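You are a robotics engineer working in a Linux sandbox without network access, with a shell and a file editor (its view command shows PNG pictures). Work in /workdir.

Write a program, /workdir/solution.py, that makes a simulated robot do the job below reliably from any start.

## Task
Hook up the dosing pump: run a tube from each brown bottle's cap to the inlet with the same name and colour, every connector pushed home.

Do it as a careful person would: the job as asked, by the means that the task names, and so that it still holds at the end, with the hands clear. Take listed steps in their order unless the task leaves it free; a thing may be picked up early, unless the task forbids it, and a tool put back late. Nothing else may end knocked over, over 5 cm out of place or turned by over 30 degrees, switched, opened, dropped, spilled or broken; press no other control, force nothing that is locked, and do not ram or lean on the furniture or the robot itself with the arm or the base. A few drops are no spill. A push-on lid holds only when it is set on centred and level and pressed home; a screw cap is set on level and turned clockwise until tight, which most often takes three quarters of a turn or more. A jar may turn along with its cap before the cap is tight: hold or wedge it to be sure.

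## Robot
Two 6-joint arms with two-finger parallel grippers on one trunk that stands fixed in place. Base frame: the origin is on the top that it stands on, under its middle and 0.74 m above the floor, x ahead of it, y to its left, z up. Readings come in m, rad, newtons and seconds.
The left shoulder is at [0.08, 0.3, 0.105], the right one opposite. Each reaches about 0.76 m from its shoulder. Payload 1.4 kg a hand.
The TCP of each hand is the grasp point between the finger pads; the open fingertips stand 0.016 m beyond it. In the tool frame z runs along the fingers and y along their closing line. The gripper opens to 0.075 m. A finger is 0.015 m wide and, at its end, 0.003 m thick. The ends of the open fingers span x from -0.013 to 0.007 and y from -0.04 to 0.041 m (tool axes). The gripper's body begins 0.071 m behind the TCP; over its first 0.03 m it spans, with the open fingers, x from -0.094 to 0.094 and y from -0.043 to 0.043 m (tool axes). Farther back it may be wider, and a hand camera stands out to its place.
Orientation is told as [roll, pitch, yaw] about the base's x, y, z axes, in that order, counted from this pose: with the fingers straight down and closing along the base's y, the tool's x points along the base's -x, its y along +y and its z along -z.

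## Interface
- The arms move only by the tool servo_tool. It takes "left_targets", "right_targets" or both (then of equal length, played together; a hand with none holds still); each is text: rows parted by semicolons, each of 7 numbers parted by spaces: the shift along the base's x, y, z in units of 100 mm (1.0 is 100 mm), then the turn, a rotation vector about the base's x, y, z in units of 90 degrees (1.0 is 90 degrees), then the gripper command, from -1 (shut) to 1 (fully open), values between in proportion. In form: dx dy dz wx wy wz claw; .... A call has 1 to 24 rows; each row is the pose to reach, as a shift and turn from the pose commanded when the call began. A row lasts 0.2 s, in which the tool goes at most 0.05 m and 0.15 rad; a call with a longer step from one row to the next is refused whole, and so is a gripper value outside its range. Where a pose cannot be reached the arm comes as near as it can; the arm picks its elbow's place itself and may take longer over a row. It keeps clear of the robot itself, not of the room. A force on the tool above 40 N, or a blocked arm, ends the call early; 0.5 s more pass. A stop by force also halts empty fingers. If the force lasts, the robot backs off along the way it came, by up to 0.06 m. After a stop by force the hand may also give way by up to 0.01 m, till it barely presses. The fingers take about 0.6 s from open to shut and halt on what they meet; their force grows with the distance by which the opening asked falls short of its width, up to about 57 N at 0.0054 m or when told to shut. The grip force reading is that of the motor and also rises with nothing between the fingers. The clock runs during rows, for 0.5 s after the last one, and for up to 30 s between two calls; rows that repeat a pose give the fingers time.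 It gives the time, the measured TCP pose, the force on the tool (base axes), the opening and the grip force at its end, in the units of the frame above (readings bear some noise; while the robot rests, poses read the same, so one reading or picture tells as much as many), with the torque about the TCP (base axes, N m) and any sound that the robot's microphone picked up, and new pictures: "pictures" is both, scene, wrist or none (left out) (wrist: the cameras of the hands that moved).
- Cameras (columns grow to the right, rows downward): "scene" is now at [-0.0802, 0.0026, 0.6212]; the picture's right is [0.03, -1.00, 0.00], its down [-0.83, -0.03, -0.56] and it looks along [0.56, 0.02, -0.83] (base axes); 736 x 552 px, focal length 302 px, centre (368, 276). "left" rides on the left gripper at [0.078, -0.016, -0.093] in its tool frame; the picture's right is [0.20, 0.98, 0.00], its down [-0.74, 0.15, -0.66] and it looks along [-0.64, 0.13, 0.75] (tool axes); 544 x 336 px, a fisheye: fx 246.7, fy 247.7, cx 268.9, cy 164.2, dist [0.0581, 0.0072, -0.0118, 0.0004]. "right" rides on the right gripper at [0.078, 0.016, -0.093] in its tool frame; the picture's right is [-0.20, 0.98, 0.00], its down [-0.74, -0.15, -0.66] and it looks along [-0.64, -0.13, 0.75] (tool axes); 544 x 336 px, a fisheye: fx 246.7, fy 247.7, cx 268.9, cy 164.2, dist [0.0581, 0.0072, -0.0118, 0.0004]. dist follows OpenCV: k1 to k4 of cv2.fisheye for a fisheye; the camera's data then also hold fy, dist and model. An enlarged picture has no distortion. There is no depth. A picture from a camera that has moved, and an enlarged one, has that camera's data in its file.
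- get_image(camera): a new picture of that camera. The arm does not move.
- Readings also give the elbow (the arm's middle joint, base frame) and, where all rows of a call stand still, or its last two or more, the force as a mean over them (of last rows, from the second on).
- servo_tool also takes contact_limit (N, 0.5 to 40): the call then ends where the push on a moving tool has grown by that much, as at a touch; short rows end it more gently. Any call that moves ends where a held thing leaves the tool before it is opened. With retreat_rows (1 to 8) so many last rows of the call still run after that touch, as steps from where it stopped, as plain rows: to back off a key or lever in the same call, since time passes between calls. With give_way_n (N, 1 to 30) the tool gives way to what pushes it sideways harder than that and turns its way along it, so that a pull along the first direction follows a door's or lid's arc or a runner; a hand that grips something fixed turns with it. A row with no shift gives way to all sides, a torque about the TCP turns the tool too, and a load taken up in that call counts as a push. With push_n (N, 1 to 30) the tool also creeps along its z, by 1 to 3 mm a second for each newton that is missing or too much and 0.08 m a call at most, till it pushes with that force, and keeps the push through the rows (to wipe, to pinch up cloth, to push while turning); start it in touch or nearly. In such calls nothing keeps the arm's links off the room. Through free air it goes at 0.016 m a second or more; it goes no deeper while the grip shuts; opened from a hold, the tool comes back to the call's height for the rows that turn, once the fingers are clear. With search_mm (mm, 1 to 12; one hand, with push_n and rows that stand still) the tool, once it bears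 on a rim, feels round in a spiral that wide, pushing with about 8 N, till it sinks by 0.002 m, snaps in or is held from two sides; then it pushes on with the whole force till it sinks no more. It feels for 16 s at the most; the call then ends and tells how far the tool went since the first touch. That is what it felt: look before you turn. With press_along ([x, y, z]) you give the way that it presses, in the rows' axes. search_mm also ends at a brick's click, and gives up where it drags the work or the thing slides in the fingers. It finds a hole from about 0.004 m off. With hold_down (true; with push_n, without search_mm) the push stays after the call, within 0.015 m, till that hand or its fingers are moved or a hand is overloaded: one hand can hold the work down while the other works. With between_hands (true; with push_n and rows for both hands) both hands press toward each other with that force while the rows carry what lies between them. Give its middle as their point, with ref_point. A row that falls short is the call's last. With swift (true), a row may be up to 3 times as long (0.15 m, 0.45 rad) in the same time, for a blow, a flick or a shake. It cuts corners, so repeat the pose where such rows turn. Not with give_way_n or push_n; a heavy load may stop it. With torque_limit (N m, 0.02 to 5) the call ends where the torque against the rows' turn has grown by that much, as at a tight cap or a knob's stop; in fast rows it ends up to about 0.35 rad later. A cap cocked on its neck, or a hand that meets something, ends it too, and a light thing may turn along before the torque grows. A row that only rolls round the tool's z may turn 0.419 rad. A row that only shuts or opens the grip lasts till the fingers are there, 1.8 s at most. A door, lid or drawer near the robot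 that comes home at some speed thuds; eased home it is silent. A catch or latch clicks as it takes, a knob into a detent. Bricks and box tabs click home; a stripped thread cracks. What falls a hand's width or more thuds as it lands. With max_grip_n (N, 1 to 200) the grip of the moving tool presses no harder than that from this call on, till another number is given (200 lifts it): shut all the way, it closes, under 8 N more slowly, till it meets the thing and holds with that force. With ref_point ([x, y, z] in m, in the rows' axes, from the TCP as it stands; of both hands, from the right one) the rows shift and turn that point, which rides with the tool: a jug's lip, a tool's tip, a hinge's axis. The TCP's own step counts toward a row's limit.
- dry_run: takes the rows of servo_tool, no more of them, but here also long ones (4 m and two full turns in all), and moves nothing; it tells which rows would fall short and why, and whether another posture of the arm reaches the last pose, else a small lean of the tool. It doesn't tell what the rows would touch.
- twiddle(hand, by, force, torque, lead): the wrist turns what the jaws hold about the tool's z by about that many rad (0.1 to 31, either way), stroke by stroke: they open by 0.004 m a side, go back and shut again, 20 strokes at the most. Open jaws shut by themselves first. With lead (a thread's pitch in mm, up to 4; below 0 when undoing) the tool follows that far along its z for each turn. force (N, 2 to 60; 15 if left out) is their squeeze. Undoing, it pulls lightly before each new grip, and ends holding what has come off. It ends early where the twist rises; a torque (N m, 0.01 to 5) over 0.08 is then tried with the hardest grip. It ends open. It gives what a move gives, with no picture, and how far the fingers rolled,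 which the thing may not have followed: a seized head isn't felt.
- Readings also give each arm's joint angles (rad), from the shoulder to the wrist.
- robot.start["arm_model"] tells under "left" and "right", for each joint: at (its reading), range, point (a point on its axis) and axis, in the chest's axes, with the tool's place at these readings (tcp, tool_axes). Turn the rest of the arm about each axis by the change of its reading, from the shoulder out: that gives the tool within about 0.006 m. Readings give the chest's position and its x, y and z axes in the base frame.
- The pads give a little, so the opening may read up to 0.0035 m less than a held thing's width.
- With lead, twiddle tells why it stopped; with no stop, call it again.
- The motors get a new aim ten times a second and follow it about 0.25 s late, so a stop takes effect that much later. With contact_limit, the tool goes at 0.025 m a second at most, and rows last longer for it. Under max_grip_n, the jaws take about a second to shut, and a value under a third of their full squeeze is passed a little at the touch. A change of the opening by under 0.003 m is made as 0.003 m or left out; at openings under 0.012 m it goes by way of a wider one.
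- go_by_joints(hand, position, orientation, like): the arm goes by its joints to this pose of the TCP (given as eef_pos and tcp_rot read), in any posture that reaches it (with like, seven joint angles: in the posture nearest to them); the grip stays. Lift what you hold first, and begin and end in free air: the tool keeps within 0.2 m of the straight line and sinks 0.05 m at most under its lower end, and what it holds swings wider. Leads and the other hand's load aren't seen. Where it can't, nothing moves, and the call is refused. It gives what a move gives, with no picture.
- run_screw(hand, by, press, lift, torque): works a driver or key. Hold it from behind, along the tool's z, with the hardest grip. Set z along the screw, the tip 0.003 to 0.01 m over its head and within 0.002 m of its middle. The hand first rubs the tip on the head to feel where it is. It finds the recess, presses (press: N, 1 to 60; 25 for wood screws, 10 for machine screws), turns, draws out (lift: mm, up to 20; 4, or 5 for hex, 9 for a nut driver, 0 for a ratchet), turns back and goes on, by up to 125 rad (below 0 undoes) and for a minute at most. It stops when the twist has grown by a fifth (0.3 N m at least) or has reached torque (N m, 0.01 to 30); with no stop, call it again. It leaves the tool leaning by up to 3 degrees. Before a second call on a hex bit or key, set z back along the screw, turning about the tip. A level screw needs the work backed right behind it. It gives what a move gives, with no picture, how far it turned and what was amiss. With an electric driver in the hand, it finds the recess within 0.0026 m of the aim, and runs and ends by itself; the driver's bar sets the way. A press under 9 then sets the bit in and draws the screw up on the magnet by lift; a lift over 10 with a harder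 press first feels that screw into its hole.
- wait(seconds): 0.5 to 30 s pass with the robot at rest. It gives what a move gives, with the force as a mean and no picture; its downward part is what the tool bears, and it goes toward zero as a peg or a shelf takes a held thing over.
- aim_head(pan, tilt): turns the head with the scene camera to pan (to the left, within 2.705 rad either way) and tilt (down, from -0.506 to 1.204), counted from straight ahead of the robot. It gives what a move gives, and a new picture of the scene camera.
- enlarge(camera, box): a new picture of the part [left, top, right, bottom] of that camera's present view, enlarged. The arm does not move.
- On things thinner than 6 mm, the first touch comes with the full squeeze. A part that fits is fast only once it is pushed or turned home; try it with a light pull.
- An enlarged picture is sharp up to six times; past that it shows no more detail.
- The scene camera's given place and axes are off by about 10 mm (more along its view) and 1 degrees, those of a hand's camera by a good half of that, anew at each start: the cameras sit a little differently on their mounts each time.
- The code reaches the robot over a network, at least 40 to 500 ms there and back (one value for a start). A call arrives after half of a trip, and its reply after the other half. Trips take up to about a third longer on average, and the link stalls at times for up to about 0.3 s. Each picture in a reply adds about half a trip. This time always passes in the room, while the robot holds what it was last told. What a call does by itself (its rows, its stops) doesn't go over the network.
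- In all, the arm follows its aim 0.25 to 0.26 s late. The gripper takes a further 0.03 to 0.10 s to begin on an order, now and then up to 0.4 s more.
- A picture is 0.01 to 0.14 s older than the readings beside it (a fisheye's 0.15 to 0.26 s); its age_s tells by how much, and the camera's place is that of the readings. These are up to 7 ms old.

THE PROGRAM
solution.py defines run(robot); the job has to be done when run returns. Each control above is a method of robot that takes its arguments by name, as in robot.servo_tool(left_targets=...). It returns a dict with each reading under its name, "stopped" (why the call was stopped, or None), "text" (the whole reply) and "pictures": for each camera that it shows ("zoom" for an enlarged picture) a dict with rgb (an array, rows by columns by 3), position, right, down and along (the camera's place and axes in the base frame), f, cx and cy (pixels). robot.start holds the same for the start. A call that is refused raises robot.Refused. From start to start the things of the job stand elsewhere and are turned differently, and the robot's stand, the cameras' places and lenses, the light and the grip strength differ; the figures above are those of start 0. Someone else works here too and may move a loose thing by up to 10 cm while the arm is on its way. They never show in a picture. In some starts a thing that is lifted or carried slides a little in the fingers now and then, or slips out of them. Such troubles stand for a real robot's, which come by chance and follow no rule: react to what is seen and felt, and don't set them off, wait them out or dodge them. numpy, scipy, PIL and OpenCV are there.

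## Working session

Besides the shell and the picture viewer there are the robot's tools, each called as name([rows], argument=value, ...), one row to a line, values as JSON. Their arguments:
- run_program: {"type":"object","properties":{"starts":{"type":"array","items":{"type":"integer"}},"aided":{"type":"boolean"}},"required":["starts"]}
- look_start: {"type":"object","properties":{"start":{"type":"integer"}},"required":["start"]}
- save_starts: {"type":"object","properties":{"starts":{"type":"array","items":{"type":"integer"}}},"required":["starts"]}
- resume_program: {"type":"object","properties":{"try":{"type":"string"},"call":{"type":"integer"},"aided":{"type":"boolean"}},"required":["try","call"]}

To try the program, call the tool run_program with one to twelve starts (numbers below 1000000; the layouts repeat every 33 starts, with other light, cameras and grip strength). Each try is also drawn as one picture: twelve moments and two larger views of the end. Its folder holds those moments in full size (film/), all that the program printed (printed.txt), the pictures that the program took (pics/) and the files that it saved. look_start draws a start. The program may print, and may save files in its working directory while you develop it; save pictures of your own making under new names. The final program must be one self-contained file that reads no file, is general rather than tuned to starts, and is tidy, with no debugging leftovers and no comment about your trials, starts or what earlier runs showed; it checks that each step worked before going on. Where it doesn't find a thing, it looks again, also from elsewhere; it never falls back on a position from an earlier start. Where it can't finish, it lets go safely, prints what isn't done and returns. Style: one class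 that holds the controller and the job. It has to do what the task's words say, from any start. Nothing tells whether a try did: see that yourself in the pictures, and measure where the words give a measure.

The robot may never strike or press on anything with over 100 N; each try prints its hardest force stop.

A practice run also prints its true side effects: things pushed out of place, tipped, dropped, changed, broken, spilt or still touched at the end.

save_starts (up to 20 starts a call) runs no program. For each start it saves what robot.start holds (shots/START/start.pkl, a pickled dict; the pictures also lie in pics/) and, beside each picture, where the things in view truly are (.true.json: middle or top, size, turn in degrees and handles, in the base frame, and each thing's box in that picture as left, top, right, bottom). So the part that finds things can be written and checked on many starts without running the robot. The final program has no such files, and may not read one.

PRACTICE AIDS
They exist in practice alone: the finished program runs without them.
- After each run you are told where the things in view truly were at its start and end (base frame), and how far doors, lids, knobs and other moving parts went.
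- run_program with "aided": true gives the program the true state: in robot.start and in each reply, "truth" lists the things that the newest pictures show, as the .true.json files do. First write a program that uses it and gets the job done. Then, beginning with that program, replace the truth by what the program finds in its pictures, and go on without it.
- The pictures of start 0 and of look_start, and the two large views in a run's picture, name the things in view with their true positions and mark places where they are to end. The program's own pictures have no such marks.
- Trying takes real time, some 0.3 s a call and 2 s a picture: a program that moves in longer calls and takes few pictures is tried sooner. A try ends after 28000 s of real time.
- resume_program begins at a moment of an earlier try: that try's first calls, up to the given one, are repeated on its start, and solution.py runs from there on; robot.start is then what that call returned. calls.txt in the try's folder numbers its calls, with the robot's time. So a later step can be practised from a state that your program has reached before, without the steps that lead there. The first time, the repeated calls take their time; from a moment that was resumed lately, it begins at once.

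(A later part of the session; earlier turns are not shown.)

```bash
cd /workdir && sed -n 1,420p solution.py
```

```text
"""Hooks up the dosing pump: one tube from each bottle's cap to the inlet of the same colour.

Each hand takes one end of a tube, swings the connector round in its fingers against the bench's edge
until the spigot points along the fingers, and pushes it into its socket until it snaps.
"""
import re
from itertools import combinations

import cv2
import numpy as np
from scipy import ndimage
from scipy.optimize import least_squares, linear_sum_assignment
from scipy.signal import fftconvolve
from scipy.spatial import ConvexHull
from scipy.spatial.transform import Rotation

HANDS = ("left", "right")
SIDE = {"left": 1, "right": -1}
OTHER = {"left": "right", "right": "left"}
AHEAD, LEFT, UP = np.eye(3)
FLAT = np.array([1.0, 1.0, 0.0])
TCP = np.zeros(3)
FINGERS_DOWN = np.diag([-1.0, 1.0, -1.0])

# The arm: base yaw, shoulder, elbow, wrist pitch, wrist swing, roll.
SHOULDER = (0.02, 0.105)
UPPER_ARM, FOREARM, FOREARM_BEND, WRIST = 0.2641, 0.2522, 0.2402, 0.074
TCP_OFFSET = np.array([0.044, 0.0, 0.1663])
JOINT_LOW = np.array([-2.583, -1.536, 0.55, -1.536, -1.536, -2.059])
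JOINT_HIGH = np.array([2.583, 2.059, 3.054, 1.536, 1.536, 2.059])
JOINT_MARGIN = 0.05
JOINT_STIFFNESS = np.array([78.0, 78.0, 75.0, 9.0, 9.0, 5.0])

# The hand in its tool frame; its shape as balls (x, y, z, radius), for a finger with y from its pad.
FULL_OPENING = 0.075
FINGER_APEX = np.array([-0.005, 0.0, 0.016])
FINGER_CORNER = np.array([0.007, 0.0, 0.016])
FINGER_BALLS = np.array([(-0.003, 0.0, 0.012, 0.004), (0.004, 0.003, 0.0, 0.004), (0.002, 0.005, -0.015, 0.006),
                         (0.0, 0.008, -0.032, 0.008), (-0.002, 0.013, -0.05, 0.011), (-0.016, 0.003, 0.0, 0.004),
                         (-0.03, 0.005, -0.016, 0.006), (-0.046, 0.008, -0.035, 0.008),
                         (-0.066, 0.011, -0.052, 0.01), (-0.084, 0.013, -0.06, 0.011)])
BODY_BALLS = np.array([(x, y, -0.076, 0.013) for x in (-0.082, -0.056, -0.03, -0.003) for y in (-0.031, 0.031)]
                      + [(-0.044, 0.0, z, 0.031) for z in (-0.1, -0.13, -0.16)] + [(-0.082, 0.0, -0.097, 0.014)])
CAMERA_BALLS = np.array([(0.086, 0.018, -0.103, 0.019)] + [(x, 0.14 * x + 0.006, -0.112, 0.009)
                                                           for x in (0.0, 0.02, 0.04, 0.06)])

# A connector as (place along its axis, radius): spigot, barrel with taper, sleeve.
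CONNECTOR = (((0.018, 0.00143), (0.017, 0.00193), (0.009, 0.00193)),
             ((0.009, 0.00594), (-0.008, 0.00594), (-0.011, 0.0032)),
             ((-0.011, 0.0032), (-0.018, 0.0028)))
SPIGOT_TIP, BARREL_RADIUS = 0.018, 0.006
# The widest that the opening reads with one barrel and nothing else between the fingers.
BARREL_GRIP = 0.0112
TUBE_SPAN = 0.494
# Where the tube of a swung connector leaves the hand, and how far from there it reaches without a pull.
TUBE_EXIT, TUBE_LEASH = np.array([-0.095, 0.0, -0.065]), 0.3
# How far a plugged tube arches forward, less this share of the distance between its sockets.
LOOP_REACH, LOOP_SHORTENING = 0.19, 0.3
# Round a socket: the radii of its pale middle and its coloured field; its circles as (radius, depth, what is beyond).
SOCKET_PATTERN = {"cap": (0.0026, 0.005, 0.016), "inlet": (0.009, 0.0125, 0.017)}
SOCKET_CIRCLES = {"cap": ((0.0024, 0.0, "lighter"), (0.0031, 0.0, "coloured")),
                  "inlet": ((0.0024, 0.0, "lighter"), (0.0107, 0.0003, "coloured"))}
SOCKET_HEIGHT = {"cap": 0.104, "inlet": 0.078}
RACK_HALF_DEPTH = 0.043

# The angle between the fingers and the spigot when a connector is taken from the table.
PICK_ANGLE = np.radians(62)
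# Below this height a hand that turns or travels could get its camera under a plugged tube.
TRAVEL_HEIGHT = 0.17
# From this height on the fingers are clear of a tube that they have just plugged in.
CLEAR_HEIGHT = 0.31
# How far behind the barrel's middle the fingertips come down, and how far from its axis they take up room.
PICK_OFFSET, FINGER_ROOM = 0.003, 0.0135
# At the bench's edge: the tool's axes, how far inside the top is felt for, and the length of a step.
EDGE_AXES = Rotation.from_rotvec(-0.44 * LEFT).as_matrix() @ FINGERS_DOWN
EDGE_INSET, EDGE_STEP = 0.018, 0.005
# How far the spigot's tip is from where the connector turns in the fingers, and how far below the edge it goes.
SWING_RADIUS, SWING_DEPTH = 0.024, 0.0065
# Limits of the grip (N): in the loose one a connector can turn.
LOOSE_GRIP, FULL_GRIP = 1, 200


class PumpHookup:
    """The controller of both arms and the job that they do.

    A mishap that a later step can make good raises InterruptedError; RuntimeError ends the job.
    """

    def __init__(self, robot):
        self.robot = robot
        self.now = robot.start
        self.sounds = ""
        self.opening = dict.fromkeys(HANDS, FULL_OPENING)
        self.held = dict.fromkeys(HANDS)
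        self.lens = {hand: np.zeros(3) for hand in HANDS}
        self.bias = {hand: np.zeros(3) for hand in HANDS}
        self.mount = {hand: self.in_tool_frame(self.camera_of(robot.start["pictures"][hand]), *self.pose(hand))
                      for hand in HANDS}
        self.head = None
        self.sockets, self.pairs, self.obstacles = [], [], []
        self.lying, self.undisturbed, self.on_top, self.spare, self.misses = [], [], [], [], []
        self.postponed = 0
        self.tubes = np.zeros((0, 3))
        self.edge = {}
        self.lost_at = {hand: self.where(hand) for hand in HANDS}
        self.row = 0.0
        self.middle = 0.0

    # ---------------------------------------------------------------- geometry

    @staticmethod
    def unit(v):
        return np.asarray(v, float) / np.linalg.norm(v)

    @staticmethod
    def turn(vector):
        return Rotation.from_rotvec(vector).as_matrix()

    @staticmethod
    def turn_of(R):
        return Rotation.from_matrix(R).as_rotvec()

    @staticmethod
    def heading(angle):
        return np.array([np.cos(angle), np.sin(angle), 0.0])

    @staticmethod
    def grip_axes(axis, camera_side, angle):
        """Tool axes that hold a spigot along `axis`, at `angle` from the fingers."""
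        z = np.cos(angle) * axis - np.sin(angle) * camera_side
        x = np.sin(angle) * axis + np.cos(angle) * camera_side
        return np.c_[x, np.cross(z, x), z]

    @staticmethod
    def arm_base(hand):
        return np.array([0.06, 0.3 * SIDE[hand], 0.0])

    def joints_for(self, hand, p, R):
        """Closed-form inverse kinematics; where the pose is out of reach, the elbow comes out straight."""
        w = p - R @ TCP_OFFSET - self.arm_base(hand)
        yaw = np.arctan2(w[1], w[0])
        out, left = self.heading(yaw), self.heading(yaw + np.pi / 2)
        x, z = R[:, 0], R[:, 2]
        pitch = np.arctan2(-z[2], z @ out)
        under = -np.sin(pitch) * out - np.cos(pitch) * UP
        roll = np.arctan2(x @ np.cross(z, under), x @ under)
        a = w @ out - WRIST * np.cos(pitch) - SHOULDER[0]
        b = w[2] + WRIST * np.sin(pitch) - SHOULDER[1]
        d = np.clip(np.hypot(a, b), 0.02, UPPER_ARM + FOREARM - 1e-6)
        shoulder = np.arctan2(a, b) - np.arccos((UPPER_ARM**2 + d * d - FOREARM**2) / (2 * UPPER_ARM * d))
        elbow = np.pi + FOREARM_BEND - np.arccos((UPPER_ARM**2 + FOREARM**2 - d * d) / (2 * UPPER_ARM * FOREARM))
        wrist = (pitch - shoulder - elbow + 1.5 * np.pi) % (2 * np.pi) - np.pi
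        return np.array([yaw, shoulder, elbow, wrist, np.arcsin(np.clip(z @ left, -1, 1)), roll])

    def chain(self, hand, q):
        """The TCP's pose and each joint's place and axis."""
        out, left = self.heading(q[0]), self.heading(q[0] + np.pi / 2)
        pitches = np.cumsum([q[1] - np.pi / 2, q[2] - FOREARM_BEND, q[3] + FOREARM_BEND, np.pi / 2])
        upper, fore, link, under = (np.cos(a) * out - np.sin(a) * UP for a in pitches)
        base = self.arm_base(hand)
        shoulder = base + SHOULDER[0] * out + SHOULDER[1] * UP
        elbow = shoulder + UPPER_ARM * upper
        pitch_joint = elbow + FOREARM * fore
        wrist = pitch_joint + WRIST * link
        z = np.cos(q[4]) * link + np.sin(q[4]) * left
        x = np.cos(q[5]) * under + np.sin(q[5]) * np.cross(z, under)
        R = np.c_[x, np.cross(z, x), z]
        places = np.array([base, shoulder, elbow, pitch_joint, wrist, wrist])
        return wrist + R @ TCP_OFFSET, R, places, np.array([UP, left, left, left, -under, z])

    def jacobian(self, hand, q, point):
        """Motion of a point that is given in the tool frame, per joint."""
        p, R, places, axes = self.chain(hand, q)
        return np.vstack([np.cross(axes, p + R @ point - places).T, axes.T])

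    def yielding(self, hand, q, point, force):
        """How far the soft joints must be led for that point to press with this force."""
        return self.jacobian(hand, q, point)[:3].T @ force / JOINT_STIFFNESS

    @staticmethod
    def joint_room(q):
        return min((q - JOINT_LOW).min(), (JOINT_HIGH - q).min())

    # ---------------------------------------------------------------- moving

    def call(self, control, **arguments):
        reply = getattr(self.robot, control)(**arguments)
        if "left_eef_pos" in reply:
            self.now = reply
        self.sounds += " ".join(line for line in reply["text"].splitlines() if line.startswith("heard"))
        return reply

    def pose(self, hand):
        R = Rotation.from_euler("xyz", self.now[hand + "_tcp_rot"]).as_matrix() @ FINGERS_DOWN
        return np.array(self.now[hand + "_eef_pos"]), R

    def where(self, hand, point=TCP):
        p, R = self.pose(hand)
        return p + R @ point

    def joints(self, hand):
        return self.joints_for(hand, *self.pose(hand))

    def force(self, hand):
        return np.array(self.now[hand + "_wrist_force"])

    def rows(self, hand, track):
        """The poses of a track as rows, counted from its first pose."""
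        p0, R0 = track[0]
        claw = 2 * self.opening[hand] / FULL_OPENING - 1
        rows = (np.r_[(p - p0) * 10, self.turn_of(R @ R0.T) / (np.pi / 2), claw] for p, R in track[1:])
        return ";".join(" ".join(f"{x:.5f}" for x in row) for row in rows)

    def play(self, paths, pace=1.0, rest=0, **options):
        """Runs through joint waypoints; each path begins where its arm's command stands. Tells why it stopped."""
        self.check_holds(paths, "")
        tracks = {hand: [self.chain(hand, path[0])[:2]] for hand, path in paths.items()}
        for leg in range(max(map(len, paths.values())) - 1):
            ends = {hand: (path[min(leg, len(path) - 1)], path[min(leg + 1, len(path) - 1)])
                    for hand, path in paths.items()}
            count = 1
            for hand, (a, b) in ends.items():
                for q in np.linspace(a, b, 5):
                    speed = self.jacobian(hand, q, TCP) @ (b - a) / pace
                    count = max(count, np.linalg.norm(speed[:3]) / 0.04, np.linalg.norm(speed[3:]) / 0.12)
            for hand, (a, b) in ends.items():
                tracks[hand] += [self.chain(hand, q)[:2] for q in np.linspace(a, b, int(np.ceil(count)) + 1)[1:]]
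        for track in tracks.values():
            track += track[-1:] * rest
        for first in range(0, min(map(len, tracks.values())) - 1, 24):
            rows = {hand + "_targets": self.rows(hand, track[first:first + 25]) for hand, track in tracks.items()}
            stopped = self.call("servo_tool", **rows, **options)["stopped"]
            self.check_holds(paths, stopped or "")
            if stopped:
                return stopped
        return None

    def has_barrel(self, hand):
        return 0.008 < self.now[hand + "_width"] < 0.0128

    def check_holds(self, hands, stopped):
        """Opens a hand whose connector is gone, so that it does not drag the tube along."""
        for hand in hands:
            if self.held[hand] and (f"{hand} hand): the held thing left" in stopped or not self.has_barrel(hand)):
                self.held[hand], self.lost_at[hand] = None, self.where(hand)
                self.grip(hand, 0.03, max_grip_n=FULL_GRIP)
                raise InterruptedError(f"the {hand} hand has lost its connector")

    def go(self, goals, **options):
        """Takes each hand from where it is through its joint waypoints; tells of a touch that was asked for."""
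        stopped = self.play({hand: [self.joints(hand), *path] for hand, path in goals.items()}, **options)
        if stopped and "contact_limit" not in options:
            raise InterruptedError(stopped)
        return bool(stopped)

    def reach(self, hand, place, R, point=TCP):
        """Joints that bring a point of the tool to a place, with the hand leaning outward as far as it must."""
        across = self.unit(np.cross(place - self.arm_base(hand), UP))
        for lean in np.arange(0, 1.9, 0.02):
            leaned = self.turn(lean * across) @ R
            q = self.joints_for(hand, place - leaned @ point, leaned)
            if q[3] < JOINT_HIGH[3] - JOINT_MARGIN and q[2] > JOINT_LOW[2] + JOINT_MARGIN:
                return np.clip(q, JOINT_LOW + JOINT_MARGIN, JOINT_HIGH - JOINT_MARGIN)
        raise InterruptedError(f"the {hand} hand cannot reach {place.round(2)}")

    def upright(self, hand, place, camera_side=None):
        """Joints for the fingers down at a place, with the camera toward the arm's base or as given."""
        if camera_side is None:
            camera_side = self.unit((self.arm_base(hand) - place) * FLAT)
        return self.reach(hand, place, self.grip_axes(-UP, camera_side, 0.0))

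    def shift(self, hand, step, **options):
        p, R = self.pose(hand)
        return self.go({hand: [self.reach(hand, p + step * part, R) for part in (0.5, 1.0)]}, **options)

    def settle(self, hand, place, R, point=TCP, tolerance=0.001):
        """Goes to a pose and makes up for what the soft joints leave out; the height matters less."""
        for _ in range(8):
            self.go({hand: [self.reach(hand, place, R, point)]}, pace=0.5, rest=1)
            if np.linalg.norm(self.force(hand)) > 8:
                raise InterruptedError(f"something is in the {hand} hand's way")
            if np.linalg.norm((self.where(hand, point) - place) * [1, 1, 0.3]) < tolerance:
                break

    def bear_down(self, hand, place, R, point):
        """Lowers a point of the tool toward a place till it bears lightly on something; tells whether it does."""
        for _ in range(10):
            self.go({hand: [self.reach(hand, place, R, point)]}, pace=0.08, contact_limit=3)
            height = self.where(hand, point)[2]
            self.shift(hand, -0.006 * UP, pace=0.5, rest=1)
            if height - self.where(hand, point)[2] < 0.001 or self.force(hand)[2] > 5.5:
                return True
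            if self.where(hand, point)[2] < place[2] + 0.002:
                break
        return False

    def grip(self, hand, opening, **options):
        self.opening[hand] = opening
        self.go({hand: []}, rest=3, **options)

    def rise(self, hands, height=TRAVEL_HEIGHT):
        """Takes these hands straight up to where they can turn and travel."""
        low = {hand: self.pose(hand) for hand in hands if self.where(hand)[2] < height - 0.025}
        if low:
            self.go({hand: [self.reach(hand, p + UP * (height - p[2]) * part, R) for part in (0.2, 0.6, 1.0)]
                     for hand, (p, R) in low.items()}, pace=0.7)

    def park(self, hands):
        """Swings these hands out to the sides, clear of the work and of the head's view."""
        self.rise(hands)
        goals = {hand: [np.array([0.9 * SIDE[hand], -0.1, 1.5, 1.0, 0.0, 0.0])] for hand in hands}
        if any(np.abs(goals[hand][0] - self.joints(hand)).max() > 0.1 for hand in hands):
            self.go(goals)

    def travel(self, hand, q, distance=0.235):
        """Takes a hand to these joints; the other parks or, with the tube, waits this far off on its own side."""
        other, goals = OTHER[hand], {hand: [q]}
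        self.rise(HANDS)
        if self.held[other]:
            y = self.chain(hand, q)[0][1] + distance * SIDE[other]
            goals[other] = [self.upright(other, np.array([self.row + 0.19, y, TRAVEL_HEIGHT - 0.01]),
                                         self.heading(1.6 * SIDE[other]))]
        else:
            self.park([other])
        self.go(goals, pace=0.7)

    def clearance(self, hand, p, R, opening):
        """The least distance between the hand and what stands on the bench."""
        finger = FINGER_BALLS + [0, opening / 2, 0, 0]
        balls = np.vstack([finger, finger * [1, -1, 1, 1], BODY_BALLS, CAMERA_BALLS * [1, -SIDE[hand], 1, 1]])
        return (self.distance_to_obstacles(p + balls[:, :3] @ R.T) - balls[:, 3]).min()

    def distance_to_obstacles(self, points):
        distances = []
        for middle, along, half, radius, top in self.obstacles:
            local = np.abs((points - middle) @ np.c_[along, np.cross(UP, along)]) - half
            aside = np.linalg.norm(np.maximum(local, 0), axis=1) + np.minimum(local.max(1), 0) - radius
            gaps = np.c_[aside, points[:, 2] - top]
            distances.append(np.linalg.norm(np.maximum(gaps, 0), axis=1) + np.minimum(gaps.max(1), 0))
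        return np.min(distances, 0)

    @staticmethod
    def say(message):
        print(message)

    # ---------------------------------------------------------------- pictures

    @staticmethod
    def camera_of(picture, shift=0.0):
        return {"rgb": np.asarray(picture["rgb"], np.float32), "place": np.array(picture["position"]) + shift,
                "axes": np.array([picture["right"], picture["down"], picture["along"]]),
                "f": picture["f"], "centre": np.array([picture["cx"], picture["cy"]]) - 0.5}

    @staticmethod
    def in_tool_frame(cam, p, R):
        return dict(cam, place=R.T @ (cam["place"] - p), axes=cam["axes"] @ R)

    def zoom(self, name, cam, pixel, half):
        """An enlarged picture about a pixel, kept within the camera's view."""
        size = np.array(cam["rgb"].shape[1::-1])
        half = np.minimum(half, size / 2)
        pixel = np.clip(pixel, half, size - half)
        box = [int(x) for x in np.r_[pixel - half, pixel + half]]
        return self.call("enlarge", camera=name, box=box)["pictures"]["zoom"]

    def head_view(self, y):
        """The head's view of the bench about this y."""
        centre = np.array([0.29, y, 0.03])
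        half = 0.27 * self.head["f"] / np.linalg.norm(centre - self.head["place"])
        return self.camera_of(self.zoom("scene", self.head, self.project(self.head, centre), [half, 0.75 * half]))

    def hand_view(self, hand, place, span):
        """The hand camera's view of what lies within `span` of a place."""
        p, R = self.pose(hand)
        mount = self.mount[hand]
        d = mount["axes"] @ (R.T @ (place - p) - mount["place"] - self.lens[hand])
        aside = np.hypot(d[0], d[1]) + 1e-9
        angle = np.arctan2(aside, d[2])
        pixel = mount["centre"] + mount["f"] * angle * (1 + 0.06 * angle**2) * d[:2] / aside
        half = max(45.0, mount["f"] * np.arctan(span / np.linalg.norm(d)))
        return self.camera_of(self.zoom(hand, mount, pixel, [half, half]), R @ self.lens[hand])

    @staticmethod
    def project(cam, points):
        d = (points - cam["place"]) @ cam["axes"].T
        return cam["centre"] + cam["f"] * d[..., :2] / d[..., 2:]

    @staticmethod
    def rays(cam, pixels):
        d = (pixels - cam["centre"]) / cam["f"]
        return d @ cam["axes"][:2] + cam["axes"][2]

    def on_level(self, cam, pixels, height):
        ray = self.rays(cam, pixels)
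        return cam["place"] + ray * (height - cam["place"][2]) / ray[..., 2:]

    @staticmethod
    def sample(image, pixels):
        where = [pixels[..., 1], pixels[..., 0]]
        if image.ndim == 2:
            return ndimage.map_coordinates(image, where, order=1, mode="nearest")
        return np.stack([ndimage.map_coordinates(image[..., k], where, order=1, mode="nearest")
                         for k in range(image.shape[2])], -1)

    @staticmethod
    def chroma(rgb):
        """Hue and saturation as one complex number."""
        r, g, b = np.moveaxis(rgb, -1, 0)
        return (r - (g + b) / 2 + 0.866j * (g - b)) / (rgb.max(-1) + 10)

    @staticmethod
    def circle(count):
        angle = np.arange(count) * 2 * np.pi / count
        return np.c_[np.cos(angle), np.sin(angle), 0 * angle]

    def sharpen(self, rgb, points, normals):
        """Moves points along their normals to where the colour changes most steeply."""
        steps = np.linspace(-3, 3, 13)
        for _ in range(2):
            profile = self.sample(rgb, points[:, None] + steps[:, None] * normals[:, None])
```

run_program(starts=[165,166,167,168,169,170,171,172,173,174,175,176])

```text
start 165: the program ran to its end; ended at 1247 s after 805 calls; force stops 1, the hardest at 40 N; side effects: none; picture: runs/080_start165/film.png
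truly, at the start (base frame, m): feed tube middle [0.398, 0.099, 0.003]; tube connector middle [0.41, -0.148, 0.006], turned 3.0 degrees; tube connector middle [0.387, 0.345, 0.006], turned -177.0 degrees; feed tube middle [0.255, -0.028, 0.004]; tube connector middle [0.269, -0.275, 0.006], turned 2.0 degrees; tube connector middle [0.227, 0.217, 0.006], turned -170.0 degrees; feed tube middle [0.317, 0.08, 0.003]; tube connector middle [0.321, -0.167, 0.006], turned 1.0 degrees; tube connector middle [0.312, 0.327, 0.006], turned -179.0 degrees; feed tube middle [0.251, 0.049, 0.003]; tube connector middle [0.232, -0.197, 0.006], turned -5.0 degrees; tube connector middle [0.271, 0.295, 0.006], turned 176.0 degrees; catch bottle middle [0.3, -0.383, 0.046], turned 90.0 degrees; catch bottle middle [0.3, -0.467, 0.046], turned 90.0 degrees; marine feed bottle middle [0.175, 0.295, 0.055], turned 90.0 degrees; black divider middle [0.395, 0.525, 0.03], turned 90.0 degrees
truly, at the end (base frame, m): feed tube middle [0.264, 0.211, 0.151]; tube connector middle [0.178, 0.124, 0.086], turned -69.0 degrees; tube connector middle [0.176, 0.295, 0.113], turned -68.0 degrees; feed tube middle [0.262, -0.055, 0.147]; tube connector middle [0.176, -0.115, 0.113], turned -79.0 degrees; tube connector middle [0.178, -0.026, 0.086], turned -57.0 degrees; feed tube middle [0.25, -0.059, 0.157]; tube connector middle [0.176, -0.195, 0.113], turned -39.0 degrees; tube connector middle [0.177, 0.074, 0.086], turned -48.0 degrees; feed tube middle [0.258, 0.102, 0.136]; tube connector middle [0.177, 0.024, 0.086], turned -89.0 degrees; tube connector middle [0.176, 0.215, 0.113], turned -68.0 degrees; scent card middle [0.275, 0.525, 0.033], turned 90.0 degrees; yellow divider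 middle [0.305, 0.525, 0.03], turned 90.0 degrees; yellow divider middle [0.335, 0.525, 0.03], turned 90.0 degrees; black divider middle [0.365, 0.525, 0.03], turned 90.0 degrees
all tubes are hooked up

start 166: the program ran to its end; ended at 1192 s after 801 calls; force stops 0; side effects: none; picture: runs/080_start166/film.png
truly, at the start (base frame, m): feed tube middle [0.395, 0.08, 0.003]; tube connector middle [0.391, -0.167, 0.006], turned -1.0 degrees; tube connector middle [0.401, 0.327, 0.006], turned 179.0 degrees; feed tube middle [0.34, 0.017, 0.004]; tube connector middle [0.344, -0.229, 0.006], turned -1.0 degrees; tube connector middle [0.305, 0.26, 0.006], turned -165.0 degrees; feed tube middle [0.337, 0.082, 0.003]; tube connector middle [0.305, -0.163, 0.006], turned -7.0 degrees; tube connector middle [0.373, 0.325, 0.006], turned 169.0 degrees; feed tube middle [0.272, -0.016, 0.003]; tube connector middle [0.293, -0.262, 0.006], turned 5.0 degrees; tube connector middle [0.25, 0.23, 0.006], turned -175.0 degrees; catch bottle middle [0.3, -0.383, 0.046], turned 90.0 degrees; catch bottle middle [0.3, -0.467, 0.046], turned 90.0 degrees; marine feed bottle middle [0.175, 0.295, 0.055], turned 90.0 degrees; violet feed bottle middle [0.175, 0.215, 0.055], turned 90.0 degrees
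truly, at the end (base frame, m): feed tube middle [0.251, 0.215, 0.149]; tube connector middle [0.153, 0.124, 0.086], turned -60.0 degrees; tube connector middle [0.176, 0.295, 0.113], turned -56.0 degrees; feed tube middle [0.257, 0.117, 0.135]; tube connector middle [0.168, 0.025, 0.086], turned -78.0 degrees; tube connector middle [0.176, 0.215, 0.113], turned -76.0 degrees; feed tube middle [0.242, -0.06, 0.157]; tube connector middle [0.175, -0.195, 0.113], turned -30.0 degrees; tube connector middle [0.16, 0.074, 0.086], turned -66.0 degrees; feed tube middle [0.26, -0.085, 0.124]; tube connector middle [0.175, -0.115, 0.113], turned -69.0 degrees; tube connector middle [0.175, -0.024, 0.086], turned -65.0 degrees; scent card middle [0.275, 0.525, 0.033], turned 90.0 degrees; yellow divider middle [0.305, 0.525, 0.03], turned 90.0 degrees; yellow divider middle [0.335, 0.525, 0.03], turned 90.0 degrees; black divider middle [0.365, 0.525, 0.03], turned 90.0 degrees
all tubes are hooked up

start 167: the program ran to its end; ended at 1308 s after 881 calls; force stops 0; side effects: none; picture: runs/080_start167/film.png
truly, at the start (base frame, m): feed tube middle [0.362, -0.036, 0.003]; tube connector middle [0.355, -0.283, 0.006], turned -2.0 degrees; tube connector middle [0.37, 0.211, 0.006], turned 178.0 degrees; feed tube middle [0.339, 0.018, 0.003]; tube connector middle [0.339, -0.229, 0.006], turned 0.0 degrees; tube connector middle [0.34, 0.266, 0.006], turned 179.0 degrees; feed tube middle [0.278, -0.022, 0.004]; tube connector middle [0.26, -0.268, 0.006], turned -7.0 degrees; tube connector middle [0.306, 0.223, 0.006], turned 169.0 degrees; feed tube middle [0.299, 0.087, 0.003]; tube connector middle [0.338, 0.33, 0.006], turned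 175.0 degrees; catch bottle middle [0.3, -0.383, 0.046], turned 90.0 degrees; catch bottle middle [0.3, -0.467, 0.046], turned 90.0 degrees; marine feed bottle middle [0.175, 0.295, 0.055], turned 90.0 degrees; black divider middle [0.395, 0.525, 0.03], turned 90.0 degrees; violet feed bottle middle [0.175, 0.215, 0.055], turned 90.0 degrees
truly, at the end (base frame, m): feed tube middle [0.242, -0.04, 0.17]; tube connector middle [0.176, -0.195, 0.113], turned -42.0 degrees; tube connector middle [0.182, 0.078, 0.086], turned -41.0 degrees; feed tube middle [0.269, 0.227, 0.142]; tube connector middle [0.187, 0.127, 0.087], turned -60.0 degrees; tube connector middle [0.177, 0.295, 0.113], turned -71.0 degrees; feed tube middle [0.261, -0.064, 0.13]; tube connector middle [0.176, -0.115, 0.113], turned -81.0 degrees; tube connector middle [0.172, -0.021, 0.086], turned -27.0 degrees; feed tube middle [0.259, 0.108, 0.129]; tube connector middle [0.177, 0.028, 0.086], turned -81.0 degrees; tube connector middle [0.176, 0.215, 0.113], turned -71.0 degrees; scent card middle [0.275, 0.525, 0.033], turned 90.0 degrees; yellow divider middle [0.305, 0.525, 0.03], turned 90.0 degrees; yellow divider middle [0.335, 0.525, 0.03], turned 90.0 degrees; black divider middle [0.365, 0.525, 0.03], turned 90.0 degrees
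all tubes are hooked up

start 168: the program ran to its end; ended at 1252 s after 897 calls; force stops 0; side effects: none; picture: runs/080_start168/film.png
truly, at the start (base frame, m): feed tube middle [0.397, -0.013, 0.003]; tube connector middle [0.377, -0.26, 0.006], turned -5.0 degrees; tube connector middle [0.418, 0.233, 0.006], turned 175.0 degrees; feed tube middle [0.311, -0.062, 0.003]; tube connector middle [0.286, -0.306, 0.006], turned -3.0 degrees; tube connector middle [0.346, 0.181, 0.006], turned 178.0 degrees; feed tube middle [0.329, 0.083, 0.004]; tube connector middle [0.326, -0.164, 0.006], turned -3.0 degrees; tube connector middle [0.33, 0.329, 0.006], turned 177.0 degrees; feed tube middle [0.256, 0.092, 0.003]; tube connector middle [0.26, -0.155, 0.006], turned 1.0 degrees; tube connector middle [0.25, 0.339, 0.006], turned -179.0 degrees; catch bottle middle [0.3, -0.383, 0.046], turned 90.0 degrees; catch bottle middle [0.3, -0.467, 0.046], turned 90.0 degrees; marine feed bottle middle [0.175, 0.295, 0.055], turned 90.0 degrees; violet feed bottle middle [0.175, 0.215, 0.055], turned 90.0 degrees
truly, at the end (base frame, m): feed tube middle [0.244, -0.042, 0.158]; tube connector middle [0.176, -0.195, 0.113], turned -40.0 degrees; tube connector middle [0.175, 0.076, 0.087], turned -52.0 degrees; feed tube middle [0.265, -0.057, 0.13]; tube connector middle [0.175, -0.115, 0.113], turned -70.0 degrees; tube connector middle [0.183, -0.023, 0.086], turned -60.0 degrees; feed tube middle [0.258, 0.1, 0.125]; tube connector middle [0.179, 0.026, 0.086], turned -89.0 degrees; tube connector middle [0.176, 0.215, 0.113], turned -90.0 degrees; feed tube middle [0.256, 0.201, 0.157]; tube connector middle [0.171, 0.126, 0.086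], turned -59.0 degrees; tube connector middle [0.175, 0.295, 0.113], turned -70.0 degrees; scent card middle [0.275, 0.525, 0.033], turned 90.0 degrees; catch bottle middle [0.3, -0.467, 0.046], turned 90.0 degrees; yellow divider middle [0.305, 0.525, 0.03], turned 90.0 degrees; yellow divider middle [0.335, 0.525, 0.03], turned 90.0 degrees
the connector is not where it was seen
the connector is not where it was seen
the connector is not where it was seen
the connector is not where it was seen
the connector is not where it was seen
the connector is not where it was seen
all tubes are hooked up

start 169: the program ran to its end; ended at 1436 s after 808 calls; force stops 0; side effects: none; picture: runs/080_start169/film.png
truly, at the start (base frame, m): feed tube middle [0.398, 0.08, 0.003]; tube connector middle [0.378, -0.166, 0.006], turned -5.0 degrees; tube connector middle [0.417, 0.326, 0.006], turned 176.0 degrees; feed tube middle [0.293, -0.065, 0.005]; tube connector middle [0.223, -0.297, 0.006], turned -11.0 degrees; tube connector middle [0.436, 0.126, 0.006], turned 123.0 degrees; feed tube middle [0.325, 0.087, 0.003]; tube connector middle [0.313, -0.16, 0.006], turned -3.0 degrees; tube connector middle [0.336, 0.334, 0.006], turned 177.0 degrees; feed tube middle [0.265, -0.014, 0.003]; tube connector middle [0.291, -0.256, 0.006], turned -4.0 degrees; tube connector middle [0.243, 0.229, 0.006], turned 177.0 degrees; catch bottle middle [0.3, -0.383, 0.046], turned 90.0 degrees; catch bottle middle [0.3, -0.467, 0.046], turned 90.0 degrees; marine feed bottle middle [0.175, 0.295, 0.055], turned 90.0 degrees; black divider middle [0.395, 0.525, 0.03], turned 90.0 degrees
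truly, at the end (base frame, m): feed tube middle [0.242, 0.208, 0.165]; tube connector middle [0.141, 0.121, 0.086], turned -47.0 degrees; tube connector middle [0.176, 0.295, 0.113], turned -69.0 degrees; feed tube middle [0.236, -0.041, 0.144]; tube connector middle [0.176, -0.115, 0.113], turned -67.0 degrees; tube connector middle [0.132, -0.028, 0.086], turned -69.0 degrees; feed tube middle [0.231, -0.052, 0.157]; tube connector middle [0.176, -0.195, 0.113], turned -27.0 degrees; tube connector middle [0.138, 0.071, 0.086], turned -48.0 degrees; feed tube middle [0.238, 0.103, 0.147]; tube connector middle [0.135, 0.021, 0.086], turned -67.0 degrees; tube connector middle [0.176, 0.215, 0.113], turned -88.0 degrees; scent card middle [0.275, 0.525, 0.033], turned 90.0 degrees; yellow divider middle [0.305, 0.525, 0.03], turned 90.0 degrees; yellow divider middle [0.335, 0.525, 0.03], turned 90.0 degrees; catch bottle middle [0.3, -0.467, 0.046], turned 90.0 degrees
all tubes are hooked up

start 170: the program ran to its end; ended at 1179 s after 859 calls; force stops 0; side effects: none; picture: runs/080_start170/film.png
truly, at the start (base frame, m): feed tube middle [0.448, 0.019, 0.003]; tube connector middle [0.436, -0.228, 0.006], turned -3.0 degrees; tube connector middle [0.46, 0.266, 0.006], turned 177.0 degrees; feed tube middle [0.392, 0.038, 0.003]; tube connector middle [0.393, -0.209, 0.006], turned 0.0 degrees; tube connector middle [0.393, 0.285, 0.006], turned -180.0 degrees; feed tube middle [0.372, 0.09, 0.003]; tube connector middle [0.353, -0.156, 0.006], turned -4.0 degrees; tube connector middle [0.389, 0.337, 0.006], turned 174.0 degrees; feed tube middle [0.317, 0.097, 0.003]; tube connector middle [0.31, -0.15, 0.006], turned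 -2.0 degrees; tube connector middle [0.324, 0.344, 0.006], turned 178.0 degrees; catch bottle middle [0.35, -0.383, 0.046], turned 90.0 degrees; marine feed bottle middle [0.225, 0.295, 0.055], turned 90.0 degrees; catch bottle middle [0.35, -0.467, 0.046], turned 90.0 degrees; violet feed bottle middle [0.225, 0.215, 0.055], turned 90.0 degrees
truly, at the end (base frame, m): feed tube middle [0.315, 0.214, 0.155]; tube connector middle [0.231, 0.123, 0.086], turned -58.0 degrees; tube connector middle [0.226, 0.295, 0.113], turned -72.0 degrees; feed tube middle [0.295, -0.042, 0.163]; tube connector middle [0.226, -0.195, 0.113], turned -48.0 degrees; tube connector middle [0.229, 0.073, 0.086], turned -32.0 degrees; feed tube middle [0.308, 0.105, 0.144]; tube connector middle [0.227, 0.023, 0.086], turned -87.0 degrees; tube connector middle [0.226, 0.215, 0.113], turned -71.0 degrees; feed tube middle [0.308, -0.081, 0.107]; tube connector middle [0.226, -0.116, 0.113], turned -68.0 degrees; tube connector middle [0.226, -0.027, 0.086], turned -51.0 degrees; scent card middle [0.325, 0.525, 0.033], turned 90.0 degrees; square post middle [0.188, -0.445, 0.091], turned 90.0 degrees; yellow divider middle [0.355, 0.525, 0.03], turned 90.0 degrees; grooved liner middle [0.21, 0.525, 0.02], turned 90.0 degrees
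all tubes are hooked up

start 171: the program ran to its end; ended at 1623 s after 921 calls; force stops 1, the hardest at 40 N; side effects: none; picture: runs/080_start171/film.png
truly, at the start (base frame, m): feed tube middle [0.402, 0.052, 0.003]; tube connector middle [0.4, -0.195, 0.006], turned -1.0 degrees; tube connector middle [0.405, 0.299, 0.006], turned 179.0 degrees; feed tube middle [0.267, -0.023, 0.003]; tube connector middle [0.289, -0.269, 0.006], turned 5.0 degrees; tube connector middle [0.245, 0.223, 0.006], turned -175.0 degrees; feed tube middle [0.332, -0.027, 0.004]; tube connector middle [0.365, -0.271, 0.006], turned 7.0 degrees; tube connector middle [0.292, 0.217, 0.006], turned -169.0 degrees; feed tube middle [0.311, 0.04, 0.003]; tube connector middle [0.3, -0.206, 0.006], turned -3.0 degrees; tube connector middle [0.326, 0.287, 0.006], turned 177.0 degrees; catch bottle middle [0.3, -0.383, 0.046], turned 90.0 degrees; catch bottle middle [0.3, -0.467, 0.046], turned 90.0 degrees; marine feed bottle middle [0.175, 0.295, 0.055], turned 90.0 degrees; thumb nut middle [0.185, -0.385, 0.033], turned 90.0 degrees
truly, at the end (base frame, m): feed tube middle [0.251, 0.216, 0.156]; tube connector middle [0.152, 0.128, 0.086], turned -42.0 degrees; tube connector middle [0.176, 0.295, 0.113], turned -71.0 degrees; feed tube middle [0.245, -0.054, 0.108]; tube connector middle [0.175, -0.115, 0.113], turned -73.0 degrees; tube connector middle [0.158, -0.022, 0.086], turned -62.0 degrees; feed tube middle [0.246, 0.096, 0.133]; tube connector middle [0.156, 0.027, 0.086], turned -81.0 degrees; tube connector middle [0.176, 0.215, 0.113], turned -101.0 degrees; feed tube middle [0.241, -0.052, 0.142]; tube connector middle [0.176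, -0.195, 0.113], turned -42.0 degrees; tube connector middle [0.154, 0.078, 0.086], turned -71.0 degrees; scent card middle [0.275, 0.525, 0.033], turned 90.0 degrees; yellow divider middle [0.305, 0.525, 0.03], turned 90.0 degrees; yellow divider middle [0.335, 0.525, 0.03], turned 90.0 degrees; catch bottle middle [0.3, -0.467, 0.046], turned 90.0 degrees
all tubes are hooked up

start 172: the program ran to its end; ended at 1477 s after 870 calls; force stops 0; side effects: none; picture: runs/080_start172/film.png
truly, at the start (base frame, m): feed tube middle [0.396, 0.099, 0.003]; tube connector middle [0.376, -0.147, 0.006], turned -5.0 degrees; tube connector middle [0.417, 0.345, 0.006], turned 175.0 degrees; feed tube middle [0.278, -0.046, 0.004]; tube connector middle [0.234, -0.287, 0.006], turned -2.0 degrees; tube connector middle [0.334, 0.193, 0.006], turned 168.0 degrees; feed tube middle [0.348, -0.001, 0.003]; tube connector middle [0.33, -0.248, 0.006], turned -4.0 degrees; tube connector middle [0.365, 0.245, 0.006], turned 176.0 degrees; feed tube middle [0.299, 0.078, 0.003]; tube connector middle [0.286, -0.168, 0.006], turned -4.0 degrees; tube connector middle [0.322, 0.322, 0.006], turned 169.0 degrees; catch bottle middle [0.3, -0.383, 0.046], turned 90.0 degrees; catch bottle middle [0.3, -0.467, 0.046], turned 90.0 degrees; marine feed bottle middle [0.175, 0.295, 0.055], turned 90.0 degrees; black divider middle [0.395, 0.525, 0.03], turned 90.0 degrees
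truly, at the end (base frame, m): feed tube middle [0.258, -0.056, 0.157]; tube connector middle [0.176, -0.195, 0.113], turned -40.0 degrees; tube connector middle [0.194, 0.074, 0.086], turned -65.0 degrees; feed tube middle [0.264, -0.061, 0.099]; tube connector middle [0.175, -0.115, 0.113], turned -70.0 degrees; tube connector middle [0.194, -0.026, 0.086], turned -56.0 degrees; feed tube middle [0.27, 0.222, 0.14]; tube connector middle [0.195, 0.124, 0.086], turned 30.0 degrees; tube connector middle [0.176, 0.295, 0.113], turned -112.0 degrees; feed tube middle [0.264, 0.102, 0.116]; tube connector middle [0.194, 0.024, 0.086], turned -89.0 degrees; tube connector middle [0.176, 0.214, 0.113], turned -87.0 degrees; scent card middle [0.275, 0.525, 0.033], turned 90.0 degrees; yellow divider middle [0.305, 0.525, 0.03], turned 90.0 degrees; yellow divider middle [0.335, 0.525, 0.03], turned 90.0 degrees; black divider middle [0.365, 0.525, 0.03], turned 90.0 degrees
all tubes are hooked up

start 173: the program ran to its end; ended at 1196 s after 834 calls; force stops 0; side effects: none; picture: runs/080_start173/film.png
truly, at the start (base frame, m): feed tube middle [0.394, 0.094, 0.003]; tube connector middle [0.422, -0.151, 0.006], turned 6.0 degrees; tube connector middle [0.367, 0.34, 0.006], turned -174.0 degrees; feed tube middle [0.34, -0.07, 0.003]; tube connector middle [0.326, -0.316, 0.006], turned -4.0 degrees; tube connector middle [0.356, 0.177, 0.006], turned 177.0 degrees; feed tube middle [0.296, -0.018, 0.003]; tube connector middle [0.282, -0.265, 0.006], turned -1.0 degrees; tube connector middle [0.312, 0.229, 0.006], turned 178.0 degrees; feed tube middle [0.292, -0.029, 0.004]; tube connector middle [0.316, -0.271, 0.006],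 turned -3.0 degrees; tube connector middle [0.264, 0.214, 0.006], turned 178.0 degrees; catch bottle middle [0.3, -0.383, 0.046], turned 90.0 degrees; catch bottle middle [0.3, -0.467, 0.046], turned 90.0 degrees; marine feed bottle middle [0.175, 0.295, 0.055], turned 90.0 degrees; violet feed bottle middle [0.175, 0.215, 0.055], turned 90.0 degrees
truly, at the end (base frame, m): feed tube middle [0.258, 0.216, 0.146]; tube connector middle [0.168, 0.125, 0.087], turned -55.0 degrees; tube connector middle [0.176, 0.295, 0.113], turned -64.0 degrees; feed tube middle [0.247, -0.044, 0.147]; tube connector middle [0.176, -0.195, 0.113], turned -37.0 degrees; tube connector middle [0.172, 0.076, 0.086], turned -65.0 degrees; feed tube middle [0.265, -0.065, 0.14]; tube connector middle [0.176, -0.115, 0.113], turned -66.0 degrees; tube connector middle [0.18, -0.024, 0.086], turned -45.0 degrees; feed tube middle [0.259, 0.105, 0.125]; tube connector middle [0.176, 0.026, 0.086], turned -66.0 degrees; tube connector middle [0.176, 0.215, 0.113], turned -94.0 degrees; scent card middle [0.275, 0.525, 0.033], turned 90.0 degrees; catch bottle middle [0.3, -0.467, 0.046], turned 90.0 degrees; yellow divider middle [0.305, 0.525, 0.03], turned 90.0 degrees; yellow divider middle [0.335, 0.525, 0.03], turned 90.0 degrees
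all tubes are hooked up

start 174: the program ran to its end; ended at 1165 s after 815 calls; force stops 0; side effects: none; picture: runs/080_start174/film.png
truly, at the start (base frame, m): feed tube middle [0.383, 0.066, 0.003]; tube connector middle [0.385, -0.181, 0.006], turned 0.0 degrees; tube connector middle [0.381, 0.313, 0.006], turned -180.0 degrees; feed tube middle [0.36, -0.019, 0.003]; tube connector middle [0.36, -0.266, 0.006], turned 0.0 degrees; tube connector middle [0.362, 0.228, 0.006], turned 180.0 degrees; feed tube middle [0.293, -0.059, 0.003]; tube connector middle [0.29, -0.305, 0.006], turned -1.0 degrees; tube connector middle [0.295, 0.189, 0.006], turned 179.0 degrees; feed tube middle [0.248, 0.086, 0.003]; tube connector middle [0.231, -0.161, 0.006], turned -4.0 degrees; tube connector middle [0.264, 0.332, 0.006], turned 176.0 degrees; catch bottle middle [0.3, -0.383, 0.046], turned 90.0 degrees; catch bottle middle [0.3, -0.467, 0.046], turned 90.0 degrees; marine feed bottle middle [0.175, 0.295, 0.055], turned 90.0 degrees; violet feed bottle middle [0.175, 0.215, 0.055], turned 90.0 degrees
truly, at the end (base frame, m): feed tube middle [0.266, 0.221, 0.153]; tube connector middle [0.184, 0.125, 0.086], turned -50.0 degrees; tube connector middle [0.176, 0.295, 0.113], turned -66.0 degrees; feed tube middle [0.246, -0.042, 0.162]; tube connector middle [0.176, -0.195, 0.113], turned -50.0 degrees; tube connector middle [0.181, 0.076, 0.086], turned -37.0 degrees; feed tube middle [0.261, 0.111, 0.139]; tube connector middle [0.177, 0.026, 0.086], turned -81.0 degrees; tube connector middle [0.176, 0.215, 0.113], turned -86.0 degrees; feed tube middle [0.26, -0.088, 0.135]; tube connector middle [0.176, -0.115,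 0.113], turned -81.0 degrees; tube connector middle [0.173, -0.024, 0.086], turned -56.0 degrees; scent card middle [0.275, 0.525, 0.033], turned 90.0 degrees; yellow divider middle [0.305, 0.525, 0.03], turned 90.0 degrees; catch bottle middle [0.3, -0.467, 0.046], turned 90.0 degrees; yellow divider middle [0.335, 0.525, 0.03], turned 90.0 degrees
all tubes are hooked up

start 175: the program ran to its end; ended at 1225 s after 859 calls; force stops 0; side effects: none; picture: runs/080_start175/film.png
truly, at the start (base frame, m): feed tube middle [0.411, -0.065, 0.003]; tube connector middle [0.409, -0.312, 0.006], turned -1.0 degrees; tube connector middle [0.415, 0.182, 0.006], turned 179.0 degrees; feed tube middle [0.367, 0.001, 0.003]; tube connector middle [0.359, -0.246, 0.006], turned -2.0 degrees; tube connector middle [0.376, 0.248, 0.006], turned 178.0 degrees; feed tube middle [0.384, 0.086, 0.003]; tube connector middle [0.379, -0.161, 0.006], turned -1.0 degrees; tube connector middle [0.387, 0.333, 0.006], turned 179.0 degrees; feed tube middle [0.314, -0.027, 0.003]; tube connector middle [0.29, -0.273, 0.006], turned -5.0 degrees; tube connector middle [0.337, 0.219, 0.006], turned 175.0 degrees; catch bottle middle [0.35, -0.383, 0.046], turned 90.0 degrees; marine feed bottle middle [0.225, 0.295, 0.055], turned 90.0 degrees; catch bottle middle [0.35, -0.467, 0.046], turned 90.0 degrees; violet feed bottle middle [0.225, 0.215, 0.055], turned 90.0 degrees
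truly, at the end (base frame, m): feed tube middle [0.307, 0.222, 0.145]; tube connector middle [0.215, 0.124, 0.086], turned -58.0 degrees; tube connector middle [0.226, 0.295, 0.113], turned -69.0 degrees; feed tube middle [0.3, 0.12, 0.132]; tube connector middle [0.204, 0.024, 0.086], turned -87.0 degrees; tube connector middle [0.226, 0.215, 0.113], turned -69.0 degrees; feed tube middle [0.289, -0.052, 0.156]; tube connector middle [0.225, -0.195, 0.113], turned -37.0 degrees; tube connector middle [0.209, 0.074, 0.086], turned -39.0 degrees; feed tube middle [0.299, -0.057, 0.132]; tube connector middle [0.226, -0.115, 0.113], turned -68.0 degrees; tube connector middle [0.198, -0.025, 0.086], turned -22.0 degrees; square post middle [0.188, -0.445, 0.091], turned 90.0 degrees; scent card middle [0.325, 0.525, 0.033], turned 90.0 degrees; catch bottle middle [0.35, -0.467, 0.046], turned 90.0 degrees; filter stand base middle [0.25, -0.65, 0.012], turned 90.0 degrees
all tubes are hooked up

start 176: the program ran to its end; ended at 1139 s after 804 calls; force stops 0; side effects: none; picture: runs/080_start176/film.png
truly, at the start (base frame, m): feed tube middle [0.402, 0.0, 0.003]; tube connector middle [0.389, -0.247, 0.006], turned -3.0 degrees; tube connector middle [0.416, 0.246, 0.006], turned 177.0 degrees; feed tube middle [0.281, -0.074, 0.003]; tube connector middle [0.276, -0.321, 0.006], turned -1.0 degrees; tube connector middle [0.288, 0.173, 0.006], turned 179.0 degrees; feed tube middle [0.334, 0.079, 0.003]; tube connector middle [0.313, -0.167, 0.006], turned -5.0 degrees; tube connector middle [0.353, 0.325, 0.006], turned 175.0 degrees; feed tube middle [0.24, 0.048, 0.003]; tube connector middle [0.248, -0.199, 0.006],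 turned 2.0 degrees; tube connector middle [0.232, 0.295, 0.006], turned -178.0 degrees; catch bottle middle [0.3, -0.383, 0.046], turned 90.0 degrees; catch bottle middle [0.3, -0.467, 0.046], turned 90.0 degrees; marine feed bottle middle [0.175, 0.295, 0.055], turned 90.0 degrees; violet feed bottle middle [0.175, 0.215, 0.055], turned 90.0 degrees
truly, at the end (base frame, m): feed tube middle [0.247, 0.216, 0.159]; tube connector middle [0.147, 0.126, 0.086], turned -63.0 degrees; tube connector middle [0.176, 0.295, 0.113], turned -69.0 degrees; feed tube middle [0.241, -0.053, 0.107]; tube connector middle [0.175, -0.115, 0.113], turned -83.0 degrees; tube connector middle [0.153, -0.024, 0.086], turned -59.0 degrees; feed tube middle [0.243, 0.094, 0.139]; tube connector middle [0.151, 0.026, 0.086], turned -82.0 degrees; tube connector middle [0.176, 0.215, 0.113], turned -89.0 degrees; feed tube middle [0.237, -0.043, 0.144]; tube connector middle [0.176, -0.195, 0.113], turned -33.0 degrees; tube connector middle [0.149, 0.076, 0.086], turned -50.0 degrees; scent card middle [0.275, 0.525, 0.033], turned 90.0 degrees; catch bottle middle [0.3, -0.467, 0.046], turned 90.0 degrees; yellow divider middle [0.305, 0.525, 0.03], turned 90.0 degrees; yellow divider middle [0.335, 0.525, 0.03], turned 90.0 degrees
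all tubes are hooked up
```

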